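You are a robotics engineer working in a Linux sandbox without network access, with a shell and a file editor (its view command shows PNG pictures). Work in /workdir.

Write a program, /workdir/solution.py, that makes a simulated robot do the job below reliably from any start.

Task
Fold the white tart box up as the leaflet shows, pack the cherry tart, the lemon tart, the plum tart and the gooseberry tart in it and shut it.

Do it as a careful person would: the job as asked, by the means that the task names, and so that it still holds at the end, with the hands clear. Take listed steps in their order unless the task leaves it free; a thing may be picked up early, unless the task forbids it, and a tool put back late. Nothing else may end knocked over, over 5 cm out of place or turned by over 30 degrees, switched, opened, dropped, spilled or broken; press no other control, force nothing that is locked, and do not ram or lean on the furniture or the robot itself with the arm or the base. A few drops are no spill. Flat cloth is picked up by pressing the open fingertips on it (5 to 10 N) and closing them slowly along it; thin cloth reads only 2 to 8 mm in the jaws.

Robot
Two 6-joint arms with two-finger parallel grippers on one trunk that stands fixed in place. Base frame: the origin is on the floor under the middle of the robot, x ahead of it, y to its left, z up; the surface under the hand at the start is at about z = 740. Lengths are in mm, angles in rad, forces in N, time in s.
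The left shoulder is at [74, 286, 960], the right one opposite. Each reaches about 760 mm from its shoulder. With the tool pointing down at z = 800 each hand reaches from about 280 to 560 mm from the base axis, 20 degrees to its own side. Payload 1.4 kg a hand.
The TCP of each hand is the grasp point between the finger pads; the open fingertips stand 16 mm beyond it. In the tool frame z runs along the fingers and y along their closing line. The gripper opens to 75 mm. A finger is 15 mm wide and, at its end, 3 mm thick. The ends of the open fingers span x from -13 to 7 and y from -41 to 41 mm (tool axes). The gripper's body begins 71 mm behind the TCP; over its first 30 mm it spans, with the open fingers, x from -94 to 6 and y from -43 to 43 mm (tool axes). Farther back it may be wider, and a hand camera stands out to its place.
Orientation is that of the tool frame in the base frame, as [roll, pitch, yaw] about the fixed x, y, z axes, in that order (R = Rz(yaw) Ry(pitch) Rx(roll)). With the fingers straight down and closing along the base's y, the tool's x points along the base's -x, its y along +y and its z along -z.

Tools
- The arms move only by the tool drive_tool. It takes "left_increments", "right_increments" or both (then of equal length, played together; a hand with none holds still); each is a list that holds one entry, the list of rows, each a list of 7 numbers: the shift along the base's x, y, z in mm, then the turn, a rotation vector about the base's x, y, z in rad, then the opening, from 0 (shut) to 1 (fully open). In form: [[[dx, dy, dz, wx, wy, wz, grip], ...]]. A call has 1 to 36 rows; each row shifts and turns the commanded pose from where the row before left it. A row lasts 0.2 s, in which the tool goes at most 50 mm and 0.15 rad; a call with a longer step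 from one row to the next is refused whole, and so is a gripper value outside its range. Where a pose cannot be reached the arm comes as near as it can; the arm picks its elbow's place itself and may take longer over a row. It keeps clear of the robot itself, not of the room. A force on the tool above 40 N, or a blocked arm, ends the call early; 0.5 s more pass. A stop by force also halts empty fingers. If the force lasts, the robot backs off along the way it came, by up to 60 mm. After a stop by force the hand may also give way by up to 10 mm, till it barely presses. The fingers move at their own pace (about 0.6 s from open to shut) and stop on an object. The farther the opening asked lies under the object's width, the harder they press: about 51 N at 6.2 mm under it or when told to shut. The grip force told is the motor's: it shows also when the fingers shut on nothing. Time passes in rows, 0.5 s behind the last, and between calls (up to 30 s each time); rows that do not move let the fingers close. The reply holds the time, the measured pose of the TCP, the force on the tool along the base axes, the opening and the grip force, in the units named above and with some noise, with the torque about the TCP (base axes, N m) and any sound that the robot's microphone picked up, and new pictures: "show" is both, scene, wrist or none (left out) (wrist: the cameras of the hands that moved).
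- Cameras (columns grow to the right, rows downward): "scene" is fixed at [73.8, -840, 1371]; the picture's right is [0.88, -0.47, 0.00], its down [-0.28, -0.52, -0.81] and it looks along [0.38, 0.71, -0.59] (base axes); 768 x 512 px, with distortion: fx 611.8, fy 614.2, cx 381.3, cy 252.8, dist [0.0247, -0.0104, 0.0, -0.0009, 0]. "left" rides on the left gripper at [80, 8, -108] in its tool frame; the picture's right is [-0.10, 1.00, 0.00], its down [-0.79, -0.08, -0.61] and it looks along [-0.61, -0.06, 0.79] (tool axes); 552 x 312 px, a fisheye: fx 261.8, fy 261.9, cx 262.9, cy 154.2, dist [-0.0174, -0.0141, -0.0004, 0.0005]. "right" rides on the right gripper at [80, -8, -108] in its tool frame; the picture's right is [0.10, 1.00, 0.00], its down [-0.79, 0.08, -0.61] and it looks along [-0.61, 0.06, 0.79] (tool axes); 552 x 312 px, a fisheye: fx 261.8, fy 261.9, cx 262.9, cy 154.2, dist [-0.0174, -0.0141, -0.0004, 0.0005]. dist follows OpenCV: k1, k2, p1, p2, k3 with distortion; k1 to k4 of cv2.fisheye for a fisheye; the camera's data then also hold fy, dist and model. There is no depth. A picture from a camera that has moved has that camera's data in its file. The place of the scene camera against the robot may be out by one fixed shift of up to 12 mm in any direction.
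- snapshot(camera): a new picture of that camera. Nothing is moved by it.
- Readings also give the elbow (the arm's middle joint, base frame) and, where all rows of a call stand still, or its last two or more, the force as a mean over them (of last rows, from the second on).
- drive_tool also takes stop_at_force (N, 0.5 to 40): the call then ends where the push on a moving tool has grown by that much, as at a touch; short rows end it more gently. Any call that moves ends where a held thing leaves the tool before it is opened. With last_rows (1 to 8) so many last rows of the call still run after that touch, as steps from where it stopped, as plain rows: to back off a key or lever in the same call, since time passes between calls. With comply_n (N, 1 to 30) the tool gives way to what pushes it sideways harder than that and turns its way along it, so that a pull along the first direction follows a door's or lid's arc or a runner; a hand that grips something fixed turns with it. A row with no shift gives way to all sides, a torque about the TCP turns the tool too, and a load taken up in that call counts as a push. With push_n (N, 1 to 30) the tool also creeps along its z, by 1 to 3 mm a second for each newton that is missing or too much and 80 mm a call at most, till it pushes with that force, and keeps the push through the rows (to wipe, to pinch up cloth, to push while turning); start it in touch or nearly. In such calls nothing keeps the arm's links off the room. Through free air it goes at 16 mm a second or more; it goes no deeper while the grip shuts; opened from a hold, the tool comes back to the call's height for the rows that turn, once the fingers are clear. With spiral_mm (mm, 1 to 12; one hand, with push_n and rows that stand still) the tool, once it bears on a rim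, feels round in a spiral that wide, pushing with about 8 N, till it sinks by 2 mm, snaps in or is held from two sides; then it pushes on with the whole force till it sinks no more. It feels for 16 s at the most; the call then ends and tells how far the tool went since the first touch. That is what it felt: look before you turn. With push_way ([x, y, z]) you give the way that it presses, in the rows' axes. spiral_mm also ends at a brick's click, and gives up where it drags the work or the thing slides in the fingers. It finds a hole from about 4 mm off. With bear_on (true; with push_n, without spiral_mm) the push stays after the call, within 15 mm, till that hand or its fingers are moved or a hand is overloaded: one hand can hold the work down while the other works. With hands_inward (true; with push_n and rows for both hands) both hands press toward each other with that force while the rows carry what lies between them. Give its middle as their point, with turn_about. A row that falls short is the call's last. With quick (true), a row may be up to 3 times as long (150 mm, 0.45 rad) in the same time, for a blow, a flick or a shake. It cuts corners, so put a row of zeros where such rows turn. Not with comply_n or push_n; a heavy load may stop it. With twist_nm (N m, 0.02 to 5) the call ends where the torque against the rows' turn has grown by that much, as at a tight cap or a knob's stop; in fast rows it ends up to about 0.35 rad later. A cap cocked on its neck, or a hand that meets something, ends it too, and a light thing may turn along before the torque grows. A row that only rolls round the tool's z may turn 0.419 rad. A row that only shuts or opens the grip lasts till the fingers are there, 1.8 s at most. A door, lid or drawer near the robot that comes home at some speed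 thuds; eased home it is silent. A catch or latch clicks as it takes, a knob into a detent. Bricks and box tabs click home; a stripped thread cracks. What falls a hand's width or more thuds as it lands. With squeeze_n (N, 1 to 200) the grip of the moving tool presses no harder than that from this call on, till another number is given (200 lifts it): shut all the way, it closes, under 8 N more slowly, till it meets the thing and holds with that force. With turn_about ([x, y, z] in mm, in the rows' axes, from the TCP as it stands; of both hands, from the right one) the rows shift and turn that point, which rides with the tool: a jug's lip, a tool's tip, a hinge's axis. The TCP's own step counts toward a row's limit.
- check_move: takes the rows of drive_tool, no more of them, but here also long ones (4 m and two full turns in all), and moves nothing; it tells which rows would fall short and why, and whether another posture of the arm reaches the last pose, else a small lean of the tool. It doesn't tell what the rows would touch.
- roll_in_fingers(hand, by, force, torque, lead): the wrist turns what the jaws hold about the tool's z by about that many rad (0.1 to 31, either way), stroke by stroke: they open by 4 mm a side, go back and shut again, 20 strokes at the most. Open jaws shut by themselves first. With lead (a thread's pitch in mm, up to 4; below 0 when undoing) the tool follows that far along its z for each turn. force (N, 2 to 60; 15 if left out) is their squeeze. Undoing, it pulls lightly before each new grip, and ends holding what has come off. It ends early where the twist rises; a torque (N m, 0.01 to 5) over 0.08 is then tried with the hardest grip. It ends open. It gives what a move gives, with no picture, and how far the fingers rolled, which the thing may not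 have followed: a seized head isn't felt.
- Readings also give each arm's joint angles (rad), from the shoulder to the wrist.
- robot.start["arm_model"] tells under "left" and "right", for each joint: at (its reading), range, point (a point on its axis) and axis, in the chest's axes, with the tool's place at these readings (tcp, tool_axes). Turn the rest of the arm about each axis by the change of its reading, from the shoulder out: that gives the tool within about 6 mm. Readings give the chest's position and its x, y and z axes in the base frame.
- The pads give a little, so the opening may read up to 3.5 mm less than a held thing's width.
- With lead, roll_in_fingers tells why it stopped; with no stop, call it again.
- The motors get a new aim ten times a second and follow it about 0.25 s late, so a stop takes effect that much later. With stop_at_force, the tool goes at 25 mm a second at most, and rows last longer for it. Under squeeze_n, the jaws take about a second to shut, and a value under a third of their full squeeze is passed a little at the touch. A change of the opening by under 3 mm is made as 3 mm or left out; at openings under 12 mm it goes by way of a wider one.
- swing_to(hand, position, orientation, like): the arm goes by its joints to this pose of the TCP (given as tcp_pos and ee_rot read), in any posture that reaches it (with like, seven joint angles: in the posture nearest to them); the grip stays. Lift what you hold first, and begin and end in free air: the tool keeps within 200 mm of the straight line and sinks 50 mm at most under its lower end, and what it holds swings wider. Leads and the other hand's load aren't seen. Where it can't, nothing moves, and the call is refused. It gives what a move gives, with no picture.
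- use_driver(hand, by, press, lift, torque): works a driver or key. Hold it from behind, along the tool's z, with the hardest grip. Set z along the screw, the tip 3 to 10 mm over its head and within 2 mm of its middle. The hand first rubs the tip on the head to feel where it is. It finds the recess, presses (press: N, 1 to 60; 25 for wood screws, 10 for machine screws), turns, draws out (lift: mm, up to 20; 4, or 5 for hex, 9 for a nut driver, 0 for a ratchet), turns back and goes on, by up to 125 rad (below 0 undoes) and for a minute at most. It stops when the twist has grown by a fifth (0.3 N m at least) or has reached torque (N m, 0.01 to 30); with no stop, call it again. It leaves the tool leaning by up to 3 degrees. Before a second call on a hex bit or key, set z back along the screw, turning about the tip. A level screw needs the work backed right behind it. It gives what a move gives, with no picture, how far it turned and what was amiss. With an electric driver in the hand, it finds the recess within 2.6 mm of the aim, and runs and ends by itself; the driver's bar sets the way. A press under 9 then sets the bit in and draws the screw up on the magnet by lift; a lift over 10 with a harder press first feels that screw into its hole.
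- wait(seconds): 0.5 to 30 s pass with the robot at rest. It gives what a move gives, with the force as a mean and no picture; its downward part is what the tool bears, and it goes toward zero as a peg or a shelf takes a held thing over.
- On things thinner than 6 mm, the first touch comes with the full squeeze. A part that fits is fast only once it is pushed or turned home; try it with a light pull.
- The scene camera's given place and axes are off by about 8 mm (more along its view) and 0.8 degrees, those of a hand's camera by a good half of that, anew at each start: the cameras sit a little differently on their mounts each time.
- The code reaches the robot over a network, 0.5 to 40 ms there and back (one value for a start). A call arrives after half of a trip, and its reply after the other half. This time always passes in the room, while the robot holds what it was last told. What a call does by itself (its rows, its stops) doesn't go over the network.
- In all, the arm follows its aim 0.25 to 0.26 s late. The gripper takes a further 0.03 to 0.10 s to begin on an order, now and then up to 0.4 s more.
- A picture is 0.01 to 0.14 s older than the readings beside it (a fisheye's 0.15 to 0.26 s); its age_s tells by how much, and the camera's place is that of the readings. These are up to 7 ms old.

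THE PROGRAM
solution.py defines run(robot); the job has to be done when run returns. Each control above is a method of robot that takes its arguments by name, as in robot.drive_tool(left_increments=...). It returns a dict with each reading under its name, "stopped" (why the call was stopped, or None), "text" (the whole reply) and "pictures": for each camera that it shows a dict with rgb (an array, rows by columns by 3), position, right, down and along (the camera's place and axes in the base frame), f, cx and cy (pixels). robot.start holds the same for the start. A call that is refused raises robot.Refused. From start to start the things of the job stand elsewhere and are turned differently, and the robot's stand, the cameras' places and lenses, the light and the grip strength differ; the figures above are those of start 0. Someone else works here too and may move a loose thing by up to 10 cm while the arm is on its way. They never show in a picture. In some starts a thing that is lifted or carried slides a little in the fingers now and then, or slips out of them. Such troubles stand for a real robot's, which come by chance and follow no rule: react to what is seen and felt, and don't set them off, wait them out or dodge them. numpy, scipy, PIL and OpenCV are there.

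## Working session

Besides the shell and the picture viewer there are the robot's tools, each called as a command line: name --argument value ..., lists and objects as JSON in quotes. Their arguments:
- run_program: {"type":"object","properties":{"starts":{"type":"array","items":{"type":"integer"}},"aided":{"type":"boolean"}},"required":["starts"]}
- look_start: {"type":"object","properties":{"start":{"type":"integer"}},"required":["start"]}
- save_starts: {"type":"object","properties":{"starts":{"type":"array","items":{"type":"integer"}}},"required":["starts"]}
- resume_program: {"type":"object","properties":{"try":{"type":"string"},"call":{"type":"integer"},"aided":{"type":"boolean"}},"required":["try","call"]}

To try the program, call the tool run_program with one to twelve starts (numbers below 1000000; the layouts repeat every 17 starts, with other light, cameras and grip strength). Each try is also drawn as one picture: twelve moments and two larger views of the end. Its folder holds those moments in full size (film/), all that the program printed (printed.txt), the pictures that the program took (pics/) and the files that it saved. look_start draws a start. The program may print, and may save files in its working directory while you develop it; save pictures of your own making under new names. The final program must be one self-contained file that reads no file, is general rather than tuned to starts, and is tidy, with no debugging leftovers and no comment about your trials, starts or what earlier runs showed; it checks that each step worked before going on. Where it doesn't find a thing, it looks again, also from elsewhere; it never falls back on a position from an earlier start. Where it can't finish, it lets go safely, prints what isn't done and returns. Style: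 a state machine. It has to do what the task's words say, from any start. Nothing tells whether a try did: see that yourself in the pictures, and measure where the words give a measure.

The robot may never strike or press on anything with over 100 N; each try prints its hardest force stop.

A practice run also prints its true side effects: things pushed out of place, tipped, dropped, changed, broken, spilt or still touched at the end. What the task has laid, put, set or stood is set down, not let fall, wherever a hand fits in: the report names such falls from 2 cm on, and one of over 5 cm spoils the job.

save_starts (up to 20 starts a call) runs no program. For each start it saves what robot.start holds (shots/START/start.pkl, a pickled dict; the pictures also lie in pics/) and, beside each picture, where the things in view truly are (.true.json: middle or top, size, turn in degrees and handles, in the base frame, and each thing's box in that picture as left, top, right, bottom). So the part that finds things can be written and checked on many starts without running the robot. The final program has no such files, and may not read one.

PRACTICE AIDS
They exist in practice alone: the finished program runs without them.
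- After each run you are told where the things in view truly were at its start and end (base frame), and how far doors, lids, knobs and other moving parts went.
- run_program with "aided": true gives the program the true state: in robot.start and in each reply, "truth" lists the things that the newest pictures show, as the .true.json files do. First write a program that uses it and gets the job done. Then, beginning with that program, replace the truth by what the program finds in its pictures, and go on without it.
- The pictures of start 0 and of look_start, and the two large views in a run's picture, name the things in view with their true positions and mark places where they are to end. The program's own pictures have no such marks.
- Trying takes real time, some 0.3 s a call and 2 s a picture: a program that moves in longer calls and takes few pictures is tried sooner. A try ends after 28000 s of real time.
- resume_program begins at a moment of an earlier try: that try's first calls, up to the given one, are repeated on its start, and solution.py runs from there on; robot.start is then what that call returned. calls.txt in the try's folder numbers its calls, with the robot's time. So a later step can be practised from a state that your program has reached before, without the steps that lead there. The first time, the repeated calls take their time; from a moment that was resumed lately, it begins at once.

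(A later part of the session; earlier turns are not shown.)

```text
truly, at the end (base frame, mm): white tart box middle [377.0, -2.0, 741.0], turned 178.0 degrees; white tart box wall top middle [380.0, 81.0, 793.0], turned to 82.2 degrees (shut 90.0, open 0.0); white tart box front wall middle [380.0, 85.0, 767.0], turned to 89.5 degrees (shut 90.0, open 0.0); white tart box inner wall middle [380.0, 78.0, 768.0], turned to 97.0 degrees (shut 90.0, open 0.0); white tart box lid flap middle [380.0, 73.0, 771.0], turned to 87.1 degrees (shut 90.0, open 0.0); white tart box back wall middle [374.0, -90.0, 767.0], turned to 87.5 degrees (shut 90.0, open 0.0); white tart box right side middle [295.0, 1.0, 767.0], turned to 89.3 degrees (shut 90.0, open 0.0); white tart box right lid wing middle [299.0, -3.0, 772.0], turned to 87.9 degrees (shut 90.0, open 0.0); white tart box lid middle [377.0, -9.0, 792.0], turned to 92.6 degrees (shut 90.0, open 0.0)
truly, parts that move: white tart box right side turns from 90 (shut) to 0 (open) degrees: -0 at the start, -0 to 134.1 on the way, 89.3 at the end; white tart box right front ear turns from 90 (shut) to 0 (open) degrees: -0 at the start, -0 to 151.6 on the way, 89.6 at the end; white tart box left lid wing turns from 90 (shut) to 0 (open) degrees: 0 at the start, -0.7 to 146.3 on the way, 87.9 at the end; white tart box lid turns from 90 (shut) to 0 (open) degrees: 0 at the start, -4.7 to 92.6 on the way, 92.6 at the end; white tart box left back ear turns from 90 (shut) to 0 (open) degrees: 0 at the start, -4.1 to 151.7 on the way, 89.5 at the end; white tart box back wall turns from 90 (shut) to 0 (open) degrees: -0 at the start, -1 to 90.5 on the way, 87.5 at the end; white tart box right back ear turns from 90 (shut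) to 0 (open) degrees: 0 at the start, -0.2 to 151 on the way, 89.4 at the end; white tart box front wall turns from 90 (shut) to 0 (open) degrees: -0 at the start, -0.3 to 90.6 on the way, 89.5 at the end
The box is folded, packed and shut.

start 131: the program ran to its end; ended at 2050 s after 1082 calls; force stops 0; side effects: none; picture: runs/112_start131/film.png
truly, at the start (base frame, mm): white tart box middle [521.0, 157.0, 741.0], turned -160.0 degrees; cherry tart middle [340.0, 308.0, 750.0], turned -178.0 degrees; white tart box inside top [521.0, 156.0, 743.0], turned -160.0 degrees; lemon tart middle [546.0, 456.0, 750.0], turned 28.0 degrees; plum tart middle [461.0, -209.0, 750.0], turned -110.0 degrees; gooseberry tart middle [603.0, -246.0, 750.0], turned -129.0 degrees; white tart box right front ear middle [381.0, 225.0, 741.0], turned to -0.0 degrees (shut 90.0, open 0.0); white tart box inner wall middle [462.0, 316.0, 741.0], turned to -0.0 degrees (shut 90.0, open 0.0); white tart box wall top middle [472.0, 289.0, 741.0], turned to -0.0 degrees (shut 90.0, open 0.0); white tart box right side middle [420.0, 120.0, 741.0], turned to -0.0 degrees (shut 90.0, open 0.0); white tart box front wall middle [482.0, 262.0, 741.0], turned to -0.0 degrees (shut 90.0, open 0.0); white tart box right back ear middle [459.0, 15.0, 741.0], turned to 0.0 degrees (shut 90.0, open 0.0); white tart box right lid wing middle [507.0, -85.0, 741.0], turned to 0.0 degrees (shut 90.0, open 0.0); white tart box left front ear middle [582.0, 300.0, 741.0], turned to -0.0 degrees (shut 90.0, open 0.0); white tart box back wall middle [560.0, 52.0, 741.0], turned to -0.0 degrees (shut 90.0, open 0.0); white tart box left side middle [621.0, 194.0,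 741.0], turned to -0.0 degrees (shut 90.0, open 0.0)
truly, at the end (base frame, mm): white tart box middle [389.0, -3.0, 741.0], turned 176.0 degrees; white tart box wall top middle [395.0, 80.0, 793.0], turned to 87.6 degrees (shut 90.0, open 0.0); white tart box back wall middle [382.0, -90.0, 767.0], turned to 87.5 degrees (shut 90.0, open 0.0); white tart box front wall middle [395.0, 84.0, 767.0], turned to 89.4 degrees (shut 90.0, open 0.0); white tart box inner wall middle [395.0, 77.0, 768.0], turned to 91.6 degrees (shut 90.0, open 0.0); white tart box lid flap middle [395.0, 72.0, 770.0], turned to 86.9 degrees (shut 90.0, open 0.0); white tart box lid middle [388.0, -10.0, 792.0], turned to 92.8 degrees (shut 90.0, open 0.0); white tart box right side middle [307.0, 4.0, 767.0], turned to 89.3 degrees (shut 90.0, open 0.0); white tart box right lid wing middle [311.0, -1.0, 772.0], turned to 87.9 degrees (shut 90.0, open 0.0)
truly, parts that move: white tart box right front ear turns from 90 (shut) to 0 (open) degrees: -0 at the start, -0 to 152.1 on the way, 89.6 at the end; white tart box inner wall turns from 90 (shut) to 0 (open) degrees: -0 at the start, -0 to 125.5 on the way, 91.6 at the end; white tart box wall top turns from 90 (shut) to 0 (open) degrees: -0 at the start, -0.1 to 89.4 on the way, 87.6 at the end; white tart box right side turns from 90 (shut) to 0 (open) degrees: -0 at the start, -0 to 134.1 on the way, 89.3 at the end; white tart box front wall turns from 90 (shut) to 0 (open) degrees: -0 at the start, -0 to 90.6 on the way, 89.4 at the end; white tart box right back ear turns from 90 (shut) to 0 (open) degrees: 0 at the start, 0 to 152.3 on the way, 89.5 at the end; white tart box right lid wing turns from 90 (shut) to 0 (open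) degrees: 0 at the start, 0 to 140.5 on the way, 87.9 at the end; white tart box left front ear turns from 90 (shut) to 0 (open) degrees: -0 at the start, -4.6 to 151.1 on the way, 89.6 at the end
The box is folded, packed and shut.

start 146: the program ran to its end; ended at 2123 s after 989 calls; force stops 0; side effects: none; picture: runs/112_start146/film.png
truly, at the start (base frame, mm): white tart box middle [470.0, -90.0, 741.0], turned -160.0 degrees; cherry tart middle [412.0, 238.0, 750.0], turned 17.0 degrees; white tart box inside top [470.0, -92.0, 743.0], turned -160.0 degrees; lemon tart middle [570.0, 330.0, 750.0], turned -44.0 degrees; plum tart middle [409.0, -449.0, 750.0], turned -56.0 degrees; gooseberry tart middle [722.0, -441.0, 750.0], turned -77.0 degrees; white tart box right front ear middle [331.0, -21.0, 741.0], turned to -0.0 degrees (shut 90.0, open 0.0); white tart box right side middle [369.0, -127.0, 741.0], turned to 0.0 degrees (shut 90.0, open 0.0); white tart box inner wall middle [412.0, 69.0, 741.0], turned to -0.0 degrees (shut 90.0, open 0.0); white tart box wall top middle [422.0, 43.0, 741.0], turned to -0.0 degrees (shut 90.0, open 0.0); white tart box right back ear middle [407.0, -232.0, 741.0], turned to 0.0 degrees (shut 90.0, open 0.0); white tart box front wall middle [431.0, 16.0, 741.0], turned to -0.0 degrees (shut 90.0, open 0.0); white tart box back wall middle [508.0, -196.0, 741.0], turned to -0.0 degrees (shut 90.0, open 0.0); white tart box right lid wing middle [454.0, -332.0, 741.0], turned to 0.0 degrees (shut 90.0, open 0.0); white tart box left front ear middle [532.0, 52.0, 741.0], turned to -0.0 degrees (shut 90.0, open 0.0); white tart box lid middle [544.0, -296.0, 741.0], turned to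 0.0 degrees (shut 90.0, open 0.0)
truly, at the end (base frame, mm): white tart box middle [429.0, -12.0, 741.0], turned 179.0 degrees; white tart box wall top middle [430.0, 72.0, 793.0], turned to 83.0 degrees (shut 90.0, open 0.0); white tart box right back ear middle [374.0, -94.0, 767.0], turned to 89.6 degrees (shut 90.0, open 0.0); white tart box front wall middle [430.0, 75.0, 767.0], turned to 89.5 degrees (shut 90.0, open 0.0); white tart box inner wall middle [430.0, 68.0, 768.0], turned to 96.1 degrees (shut 90.0, open 0.0); white tart box lid flap middle [430.0, 64.0, 771.0], turned to 87.2 degrees (shut 90.0, open 0.0); white tart box back wall middle [427.0, -99.0, 767.0], turned to 87.5 degrees (shut 90.0, open 0.0); white tart box right side middle [347.0, -10.0, 767.0], turned to 89.3 degrees (shut 90.0, open 0.0); white tart box right lid wing middle [351.0, -14.0, 773.0], turned to 87.9 degrees (shut 90.0, open 0.0)
truly, parts that move: white tart box right front ear turns from 90 (shut) to 0 (open) degrees: -0 at the start, -0 to 152.3 on the way, 89.6 at the end; white tart box right side turns from 90 (shut) to 0 (open) degrees: 0 at the start, 0 to 128.7 on the way, 89.3 at the end; white tart box inner wall turns from 90 (shut) to 0 (open) degrees: -0 at the start, -0.5 to 108.2 on the way, 96.1 at the end; white tart box wall top turns from 90 (shut) to 0 (open) degrees: -0 at the start, -0.1 to 114.4 on the way, 83 at the end; white tart box right back ear turns from 90 (shut) to 0 (open) degrees: 0 at the start, 0 to 151.8 on the way, 89.6 at the end; white tart box front wall turns from 90 (shut) to 0 (open) degrees: -0 at the start, -0.1 to 89.9 on the way, 89.5 at the end; white tart box back wall turns from 90 (shut) to 0 (open) degrees: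 -0 at the start, -0.8 to 90.5 on the way, 87.5 at the end; white tart box right lid wing turns from 90 (shut) to 0 (open) degrees: 0 at the start, 0 to 153.9 on the way, 87.9 at the end
The box is folded, packed and shut.
```

```bash
cd /workdir/w; export OMP_NUM_THREADS=1 OPENBLAS_NUM_THREADS=1; grep -H "passed its limit" /workdir/runs/112_*/log.txt | cut -c15-140; grep -E "^#.*(pack|tart|reach)|room.*(cherry|lemon|plum|goose)|spot_tart|count_packed|find_tarts|UPSET|>>|carry|grip " /workdir/runs/112_start126/log.txt | cut -c1-230; cat x20.py
```

```text
112_start116/log.txt:    #450 >> stopped in row 13 (right hand): the force on the tool passed its limit at 40 N (the readings 
112_start126/log.txt:    #324 >> stopped in row 8 (left hand): the force on the tool passed its limit at 40 N (the readings ar
112_start127/log.txt:    #490 >> stopped in row 13 (right hand): the force on the tool passed its limit at 40 N (the readings 
    #50 find_tarts  c(378 398)d(-4 +4) g(490 -385)d(+0 -11) p(405 -315)d(+2 -6) l(605 350)d(-2 -1)
#85 t162 bring the carton within reach
    room 40 (plum,right,-2,5,75) (plum,right,-22,5,75)
    #92 spot_tart  c(378 398)d(-4 +4) g(490 -385)d(+0 -11) l(605 350)d(-2 -1) p(402 -316)d(-0 -7)
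    #97 spot_tart  c(378 398)d(-4 +4) g(490 -385)d(+0 -11) l(605 350)d(-2 -1) p(404 -317)d(+2 -8)
    carry (-164 -414 48) (-197 -525 48)
    grip [-3.  0.  0.] w47.6
    #115 spot_tart  c(378 398)d(-4 +4) g(490 -385)d(+0 -11) l(605 350)d(-2 -1) p(392 -433)d(-2 -9)
#115 t198 bring the carton within reach
    #166 >> stopped in row 13 (left hand): the held thing left the tool; the commanded pose is now the measured one 
    #324 >> stopped in row 8 (left hand): the force on the tool passed its limit at 40 N (the readings are from after the stop); the commanded pose is now the measured one 
    #442 >>  heard: click, click
    #470 >> stopped in row 13 (right hand): the arm was blocked (hand on something outside); the commanded pose is now the measured one 
    #626 >>  the left forearm leant on something, up to 5 N
    #628 >>  the left forearm leant on something, up to 5 N
    #636 count_packed  c(378 398)d(-4 +4) g(490 -385)d(+0 -11) l(605 350)d(-2 -1) p(392 -433)d(-2 -9)
#636 t1429 pack the tarts
    room 20 (lemon,left,5,18,75) (lemon,left,32,18,64)
    #640 spot_tart  c(378 398)d(-4 +4) g(490 -385)d(+0 -11) p(392 -433)d(-2 -9) l(616 346)d(+9 -5)
    #645 spot_tart  c(378 398)d(-4 +4) g(490 -385)d(+0 -11) p(392 -433)d(-2 -9) l(621 345)d(+14 -6)
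    carry (247 338 48) (90 150 48) (90 150 116)
    grip [-3.  0.  0.] w47.8
    #671 count_packed  c(378 398)d(-4 +4) g(490 -385)d(+0 -11) p(392 -433)d(-2 -9) L(408 21)d(+4 -4)in(32 23 z12)
#671 t1482 pack the tarts
    room 20 (gooseberry,right,-11,5,75) (gooseberry,right,-43,5,64)
    #678 spot_tart  c(378 398)d(-4 +4) p(392 -433)d(-2 -9) g(484 -383)d(-6 -9) L(408 21)d(+4 -4)in(32 23 z12)
    #683 spot_tart  c(378 398)d(-4 +4) p(392 -433)d(-2 -9) g(484 -382)d(-6 -8) L(408 21)d(+4 -4)in(32 23 z12)
    carry (93 -383 48) (175 -250 48) (166 -94 48) (166 -94 118)
    grip [-3.  0.  0.] w45.2
    #711 count_packed  c(378 398)d(-4 +4) p(392 -433)d(-2 -9) L(408 22)d(+4 -3)in(32 23 z12) G(345 20)d(+4 -2)in(-31 23 z12)
#711 t1549 pack the tarts
    room 18 (plum,right,-22,5,75) (plum,right,47,5,64)
    #718 spot_tart  c(378 398)d(-4 +4) p(386 -431)d(-8 -7) L(408 22)d(+4 -3)in(32 23 z12) G(345 20)d(+4 -2)in(-31 23 z12)
    #721 spot_tart  c(378 398)d(-4 +4) p(386 -428)d(-8 -4) L(408 22)d(+4 -3)in(32 23 z12) G(345 20)d(+4 -2)in(-31 23 z12)
    carry (-6 -425 48) (175 -250 48) (175 -90 48) (166 -94 118)
    grip [-3.  0.  0.] w47.6
    #748 count_packed  c(378 398)d(-4 +4) L(408 21)d(+4 -4)in(32 23 z12) P(351 -40)d(+3 -3)in(-27 -36 z12) G(345 20)d(+4 -2)in(-31 23 z12)
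#748 t1609 pack the tarts
    room 19 (cherry,left,17,18,75) (cherry,left,-43,18,64)
    #752 spot_tart  c(388 394)d(+6 -0) L(408 21)d(+4 -4)in(32 23 z12) P(351 -40)d(+3 -3)in(-27 -36 z12) G(345 20)d(+4 -2)in(-31 23 z12)
    #757 spot_tart  c(389 394)d(+7 +0) L(408 21)d(+4 -4)in(32 23 z12) P(351 -40)d(+3 -3)in(-27 -36 z12) G(345 20)d(+4 -2)in(-31 23 z12)
    #763 >> stopped in row 11 (left hand): the held thing left the tool; the commanded pose is now the measured one 
    carry (28 396 49) (-0 150 49) (-0 150 116)
    UPSET in check_grip < set_down < move_tart < pack
#771 t1644 find the tarts
    #775 count_packed  L(408 21)d(+4 -4)in(32 23 z12) P(351 -40)d(+3 -3)in(-27 -36 z12) G(347 20)d(+6 -2)in(-31 23 z12)
    #783 find_tarts  c(378 302)d(+4 -2) L(408 21)d(+4 -4)in(32 23 z12) P(351 -40)d(+3 -3)in(-27 -36 z12) G(347 20)d(+6 -2)in(-31 23 z12)
#783 t1662 pack the tarts
    room 19 (cherry,left,0,18,75) (cherry,left,-43,18,64)
    #787 spot_tart  c(381 302)d(+7 -2) L(408 21)d(+4 -4)in(32 23 z12) P(351 -40)d(+3 -3)in(-27 -36 z12) G(347 20)d(+6 -2)in(-31 23 z12)
    #790 spot_tart  c(383 300)d(+9 -4) L(408 21)d(+4 -4)in(32 23 z12) P(351 -40)d(+3 -3)in(-27 -36 z12) G(347 20)d(+6 -2)in(-31 23 z12)
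    carry (18 303 49) (-0 150 49) (-0 150 116)
    grip [-3.  0.  0.] w38.0
    #816 count_packed  C(414 -46)d(+2 -5)in(37 -43 z12) L(404 27)d(+4 -4)in(28 29 z12) P(345 -36)d(+3 -3)in(-33 -32 z12) G(345 21)d(+4 -2)in(-31 24 z12)
from harness import *
run,n0,n1=sys.argv[1],int(sys.argv[2]),int(sys.argv[3])
run=run.replace('s','_start')
for n,name,k,r in calls(run):
    if n0<=n<=n1:
        hs=[h for h in HANDS if h+'_increments' in k] or [k.get('camera')]
        o='#%d %s t%.1f '%(n,name[:5],r.get('t',0))
        for h in hs:
            if h in HANDS and h+'_tcp_pos' in r:
                o+='%s rows%d ask%.0f tcp%s F%s w%.1f g%.1f '%(h[0],len(k.get(h+'_increments',[[]])[0]),75*k[h+'_increments'][0][-1][6] if h+'_increments' in k else -1,np.array(r[h+'_tcp_pos']),np.array(r[h+'_force']),r[h+'_opening'],r[h+'_grip_force'])
        o+=str({a:b for a,b in k.items() if 'incre' not in a and a not in('show','camera')})+str(r.get('heard') or '')+str(r.get('stopped') or '')
        for t in r.get('truth') or []:
            if t['name'].endswith(' tart') and sys.argv[4] in t['name']: o+=' %s %s tilt%s yaw%s'%(t['name'][:3],t['centre'],t.get('tilt'),t.get('yaw'))
        print(o)
```

```bash
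cd /workdir/w; export OMP_NUM_THREADS=1 OPENBLAS_NUM_THREADS=1; python x20.py 112s126 757 816 cherry 2>&1 | tail -70
```

```text
#757 snaps t0.0 {} che [382.0, 394.0, 750.0] tilt0 yaw69.0
#758 drive t1621.0 l rows1 ask75 tcp[376.2 393.9 793. ] F[-1.1 -0.5 -0.6] w74.9 g0.1 {} che [382.0, 394.0, 750.0] tilt0 yaw69.0
#759 drive t1621.9 l rows2 ask75 tcp[377.7 394.2 757.4] F[ 1.1 -0.3  0.7] w74.9 g0.0 {} che [382.0, 394.0, 750.0] tilt0 yaw69.0
#760 drive t1622.6 l rows1 ask75 tcp[376.6 394.2 756.4] F[-1.1  0.1  0.9] w74.9 g0.0 {} che [382.0, 394.0, 750.0] tilt0 yaw69.0
#761 drive t1625.5 l rows12 ask0 tcp[372.9 393.9 756. ] F[ 0.2 -0.4  1.4] w46.5 g3.1 {'squeeze_n': 3} che [381.0, 397.0, 750.0] tilt0 yaw69.0
#762 drive t1626.6 l rows3 ask0 tcp[375.9 395.  782.5] F[-0.6 -0.7 -1.1] w46.5 g3.8 {} che [384.0, 398.0, 777.0] tilt0 yaw69.0
#763 drive t1631.5 l rows27 ask0 tcp[368.5 265.5 785.2] F[-1.  0.  1.] w34.2 g0.0 {}stopped in row 11 (left hand): the held thing left the tool; the commanded pose is now the measured one che [374.0, 304.0, 750.0] tilt0 yaw41.0
#764 drive t1633.0 l rows5 ask0 tcp[368.3 266.6 785.2] F[ 0.7  0.4 -0.2] w11.4 g0.1 {} che [374.0, 304.0, 750.0] tilt0 yaw41.0
#765 drive t1634.5 l rows5 ask0 tcp[368.3 266.  785. ] F[0.  1.3 0.4] w0.0 g3.4 {} che [374.0, 304.0, 750.0] tilt0 yaw41.0
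#766 drive t1636.1 l rows5 ask0 tcp[368.3 266.  785. ] F[ 0.1  0.3 -0.2] w0.0 g2.7 {} che [374.0, 304.0, 750.0] tilt0 yaw41.0
#767 drive t1637.6 l rows5 ask0 tcp[368.3 266.  785. ] F[ 0.4 -0.2  1.4] w0.0 g2.4 {} che [374.0, 304.0, 750.0] tilt0 yaw41.0
#768 drive t1639.1 l rows5 ask0 tcp[368.3 266.  784.9] F[0.  0.3 1.2] w0.0 g2.5 {} che [374.0, 304.0, 750.0] tilt0 yaw41.0
#769 drive t1641.0 l rows4 ask75 tcp[368.2 265.8 784.9] F[-0.5 -0.2 -0.1] w75.0 g0.1 {} che [374.0, 304.0, 750.0] tilt0 yaw41.0
#770 drive t1642.3 l rows4 ask75 tcp[368.2 265.8 784.9] F[-0.1  0.5  0.8] w75.0 g0.0 r rows4 ask75 tcp[ 293.6 -395.   978.3] F[1.1 0.8 0.3] w74.6 g0.0 {} che [374.0, 304.0, 750.0] tilt0 yaw41.0
#771 drive t1643.5 l rows3 ask75 tcp[367.9 265.6 863.5] F[ 0.   0.3 -1.6] w75.0 g0.0 r rows3 ask75 tcp[ 293.6 -395.   978.3] F[-0.3  0.2 -0.1] w74.6 g0.1 {} che [374.0, 304.0, 750.0] tilt0 yaw41.0
#772 drive t1644.2 l rows1 ask75 tcp[367.1 265.7 863.4] F[ 0.1  0.1 -0.9] w75.0 g0.0 {} che [374.0, 304.0, 750.0] tilt0 yaw41.0
#773 drive t1649.5 l rows24 ask75 tcp[382.2  38.3 890.5] F[-1.3  1.2 -0.7] w75.0 g0.0 {} che [374.0, 304.0, 750.0] tilt0 yaw41.0
#774 drive t1650.4 l rows2 ask75 tcp[382.1  38.1 890.5] F[-1.7  1.9 -0.3] w75.0 g0.0 {'squeeze_n': 200} che [374.0, 304.0, 750.0] tilt0 yaw41.0
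#775 snaps t0.0 {} che [374.0, 304.0, 750.0] tilt0 yaw41.0
#776 drive t1651.4 l rows1 ask75 tcp[382.1  38.1 890.5] F[-1.5  1.3 -0.2] w75.0 g0.0 r rows1 ask75 tcp[ 293.5 -395.   978.2] F[ 0.2 -0.7  0.9] w74.6 g0.0 {} che [374.0, 304.0, 750.0] tilt0 yaw41.0
#777 drive t1654.9 l rows15 ask75 tcp[348.  248.1 959.4] F[ 1.6 -0.4  0. ] w75.0 g0.0 r rows15 ask75 tcp[ 347.2 -243.5 1056. ] F[-0.6 -1.1 -0.2] w74.6 g0.0 {} che [374.0, 304.0, 750.0] tilt0 yaw41.0
#778 drive t1655.8 l rows2 ask75 tcp[348.  248.2 959.3] F[ 0.5 -0.9  0. ] w75.0 g0.0 r rows2 ask75 tcp[ 347.2 -243.5 1056.1] F[-0.6 -0.6 -0.5] w74.6 g0.1 {'squeeze_n': 200} che [374.0, 304.0, 750.0] tilt0 yaw41.0
#779 snaps t0.0 {} che [374.0, 304.0, 750.0] tilt0 yaw41.0
#780 snaps t0.0 {} che [374.0, 304.0, 750.0] tilt0 yaw41.0
#781 drive t1656.9 l rows1 ask75 tcp[347.9 248.2 959.3] F[ 1.5 -0.2 -0.4] w75.0 g0.0 r rows1 ask75 tcp[ 347.3 -243.4 1056.1] F[-0.6 -0.2 -0.2] w74.6 g0.0 {} che [374.0, 304.0, 750.0] tilt0 yaw41.0
#782 drive t1660.6 l rows16 ask75 tcp[280.2 396.9 974.9] F[ 2.3  1.  -0.1] w75.0 g0.1 r rows16 ask75 tcp[ 294.2 -395.3  978.7] F[ 0.4 -0.4  0.6] w74.6 g0.1 {} che [374.0, 304.0, 750.0] tilt0 yaw41.0
#783 drive t1661.6 l rows2 ask75 tcp[279.8 396.8 974.6] F[1.7 0.3 1.7] w75.0 g0.0 r rows2 ask75 tcp[ 294.1 -395.3  978.6] F[ 0.6 -0.1  0.1] w74.6 g0.1 {'squeeze_n': 200} che [374.0, 304.0, 750.0] tilt0 yaw41.0
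#784 drive t1662.3 l rows1 ask75 tcp[279.8 396.8 974.5] F[ 1.2 -1.3 -0.3] w75.0 g0.0 {} che [374.0, 304.0, 750.0] tilt0 yaw41.0
#785 drive t1665.2 l rows12 ask75 tcp[349.9 304.5 853.8] F[0.3 0.5 0.3] w75.0 g0.1 {} che [374.0, 304.0, 750.0] tilt0 yaw41.0
#786 drive t1666.2 l rows2 ask75 tcp[349.8 304.4 853.8] F[ 0.2  1.  -0.6] w75.0 g0.1 {'squeeze_n': 200} che [374.0, 304.0, 750.0] tilt0 yaw41.0
#787 snaps t0.0 {} che [374.0, 304.0, 750.0] tilt0 yaw41.0
#788 drive t1667.4 l rows3 ask75 tcp[367.8 303.7 792. ] F[0.4 0.6 0.4] w75.0 g0.0 {} che [374.0, 304.0, 750.0] tilt0 yaw41.0
#789 drive t1668.1 l rows1 ask75 tcp[369.6 303.7 792.7] F[-0.2  0.  -1.2] w75.0 g0.0 {} che [374.0, 304.0, 750.0] tilt0 yaw41.0
#790 snaps t0.0 {} che [374.0, 304.0, 750.0] tilt0 yaw41.0
#791 drive t1668.9 l rows1 ask75 tcp[369.7 302.9 793.2] F[-0.1  0.4  0.6] w75.0 g0.0 {} che [374.0, 304.0, 750.0] tilt0 yaw41.0
#792 drive t1669.9 l rows2 ask75 tcp[371.9 302.7 758. ] F[-0.1  0.   0.9] w75.0 g0.2 {} che [374.0, 304.0, 750.0] tilt0 yaw41.0
#793 drive t1670.6 l rows1 ask75 tcp[369.9 302.5 756.4] F[0.7 0.3 0.2] w75.0 g0.1 {} che [374.0, 304.0, 750.0] tilt0 yaw41.0
#794 drive t1671.3 l rows1 ask75 tcp[370.  303.  756.3] F[-1.2  0.9 -0.2] w75.0 g0.0 {} che [374.0, 304.0, 750.0] tilt0 yaw41.0
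#795 drive t1672.0 l rows1 ask75 tcp[369.8 303.5 756.2] F[-1.3  0.6  1. ] w75.0 g0.0 {} che [374.0, 304.0, 750.0] tilt0 yaw41.0
#796 drive t1676.5 l rows12 ask0 tcp[370.3 303.2 756.4] F[-1.  -0.1  0.3] w47.6 g2.2 {'squeeze_n': 3} che [374.0, 303.0, 750.0] tilt0 yaw41.0
#797 drive t1677.7 l rows3 ask0 tcp[371.  303.8 782.2] F[ 0.2 -0.6 -2.2] w47.6 g2.2 {} che [375.0, 303.0, 776.0] tilt0 yaw41.0
#798 drive t1684.7 l rows22 ask0 tcp[396.  -13.2 877.3] F[-2.2  1.8 -0.4] w38.0 g6.2 {} che [396.0, -20.0, 858.0] tilt1 yaw-8.0
#799 drive t1685.6 l rows2 ask0 tcp[395.9 -13.4 877.4] F[-0.8  1.4 -0.5] w38.0 g6.7 {'squeeze_n': 3} che [396.0, -20.0, 858.0] tilt1 yaw-8.0
#800 snaps t0.0 {} che [396.0, -20.0, 858.0] tilt1 yaw-8.0
#801 drive t1686.5 l rows1 ask0 tcp[399.2 -19.7 882.2] F[-0.2  0.3  0.4] w38.0 g6.8 {} che [400.0, -26.0, 862.0] tilt1 yaw-8.0
#802 drive t1687.4 l rows2 ask0 tcp[410.7 -29.7 834.8] F[-0.1  0.2  0.2] w38.0 g7.5 {} che [410.0, -37.0, 815.0] tilt1 yaw-8.0
#803 drive t1688.1 l rows1 ask0 tcp[407.1 -27.1 825. ] F[-0.7 -0.9 -0.2] w38.0 g6.4 {} che [408.0, -34.0, 805.0] tilt1 yaw-8.0
#804 drive t1688.8 l rows1 ask0 tcp[405.9 -28.1 826.8] F[-2.1  0.9 -0.5] w38.0 g6.8 {} che [407.0, -34.0, 807.0] tilt1 yaw-8.0
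#805 drive t1689.5 l rows1 ask0 tcp[408.2 -32.5 830.6] F[0.8 0.2 0.2] w38.0 g6.7 {} che [409.0, -38.0, 810.0] tilt1 yaw-8.0
#806 drive t1691.2 l rows3 ask0 tcp[411.  -35.2 771.8] F[-0.4 -0.5  3.6] w38.4 g6.5 {} che [412.0, -42.0, 753.0] tilt0 yaw-8.0
#807 drive t1692.0 l rows1 ask0 tcp[411.8 -33.9 771.3] F[-1.6  0.5  5.7] w38.4 g5.9 {} che [412.0, -42.0, 753.0] tilt0 yaw-8.0
#808 drive t1692.7 l rows1 ask0 tcp[411.7 -33.7 771.1] F[ 0.1 -1.1  3.3] w38.4 g5.5 {} che [412.0, -42.0, 753.0] tilt0 yaw-8.0
#809 drive t1694.0 l rows1 ask0 tcp[411.7 -32.5 767.8] F[ 0.3 -2.1  5.6] w38.7 g6.3 {} che [412.0, -41.0, 753.0] tilt0 yaw-8.0
#810 drive t1695.5 l rows5 ask0 tcp[411.5 -32.8 767.3] F[-0.8 -1.6  5.6] w38.7 g6.2 {} che [412.0, -41.0, 753.0] tilt0 yaw-8.0
#811 drive t1697.0 l rows4 ask64 tcp[406.1 -27.5 759.7] F[-2.5 -0.2  6.5] w63.7 g0.0 {} che [412.0, -41.0, 753.0] tilt0 yaw-8.0
#812 drive t1699.3 l rows9 ask64 tcp[383.8  -6.4 861.5] F[-0.1  0.2 -1.4] w63.7 g0.0 {} che [412.0, -41.0, 753.0] tilt0 yaw-8.0
#813 drive t1700.0 l rows1 ask64 tcp[383.8  -6.5 861.6] F[-0.5  0.3 -0.3] w63.7 g0.1 {} che [412.0, -41.0, 753.0] tilt0 yaw-8.0
#814 drive t1702.2 l rows8 ask75 tcp[370.5  44.  879. ] F[-1.6  0.5  0. ] w74.8 g0.1 {} che [412.0, -41.0, 753.0] tilt0 yaw-8.0
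#815 drive t1703.1 l rows2 ask75 tcp[370.9  43.6 879.2] F[-1.6  1.  -0.2] w74.8 g0.0 {'squeeze_n': 200} che [412.0, -41.0, 753.0] tilt0 yaw-8.0
#816 snaps t0.0 {} che [412.0, -41.0, 753.0] tilt0 yaw-8.0
```

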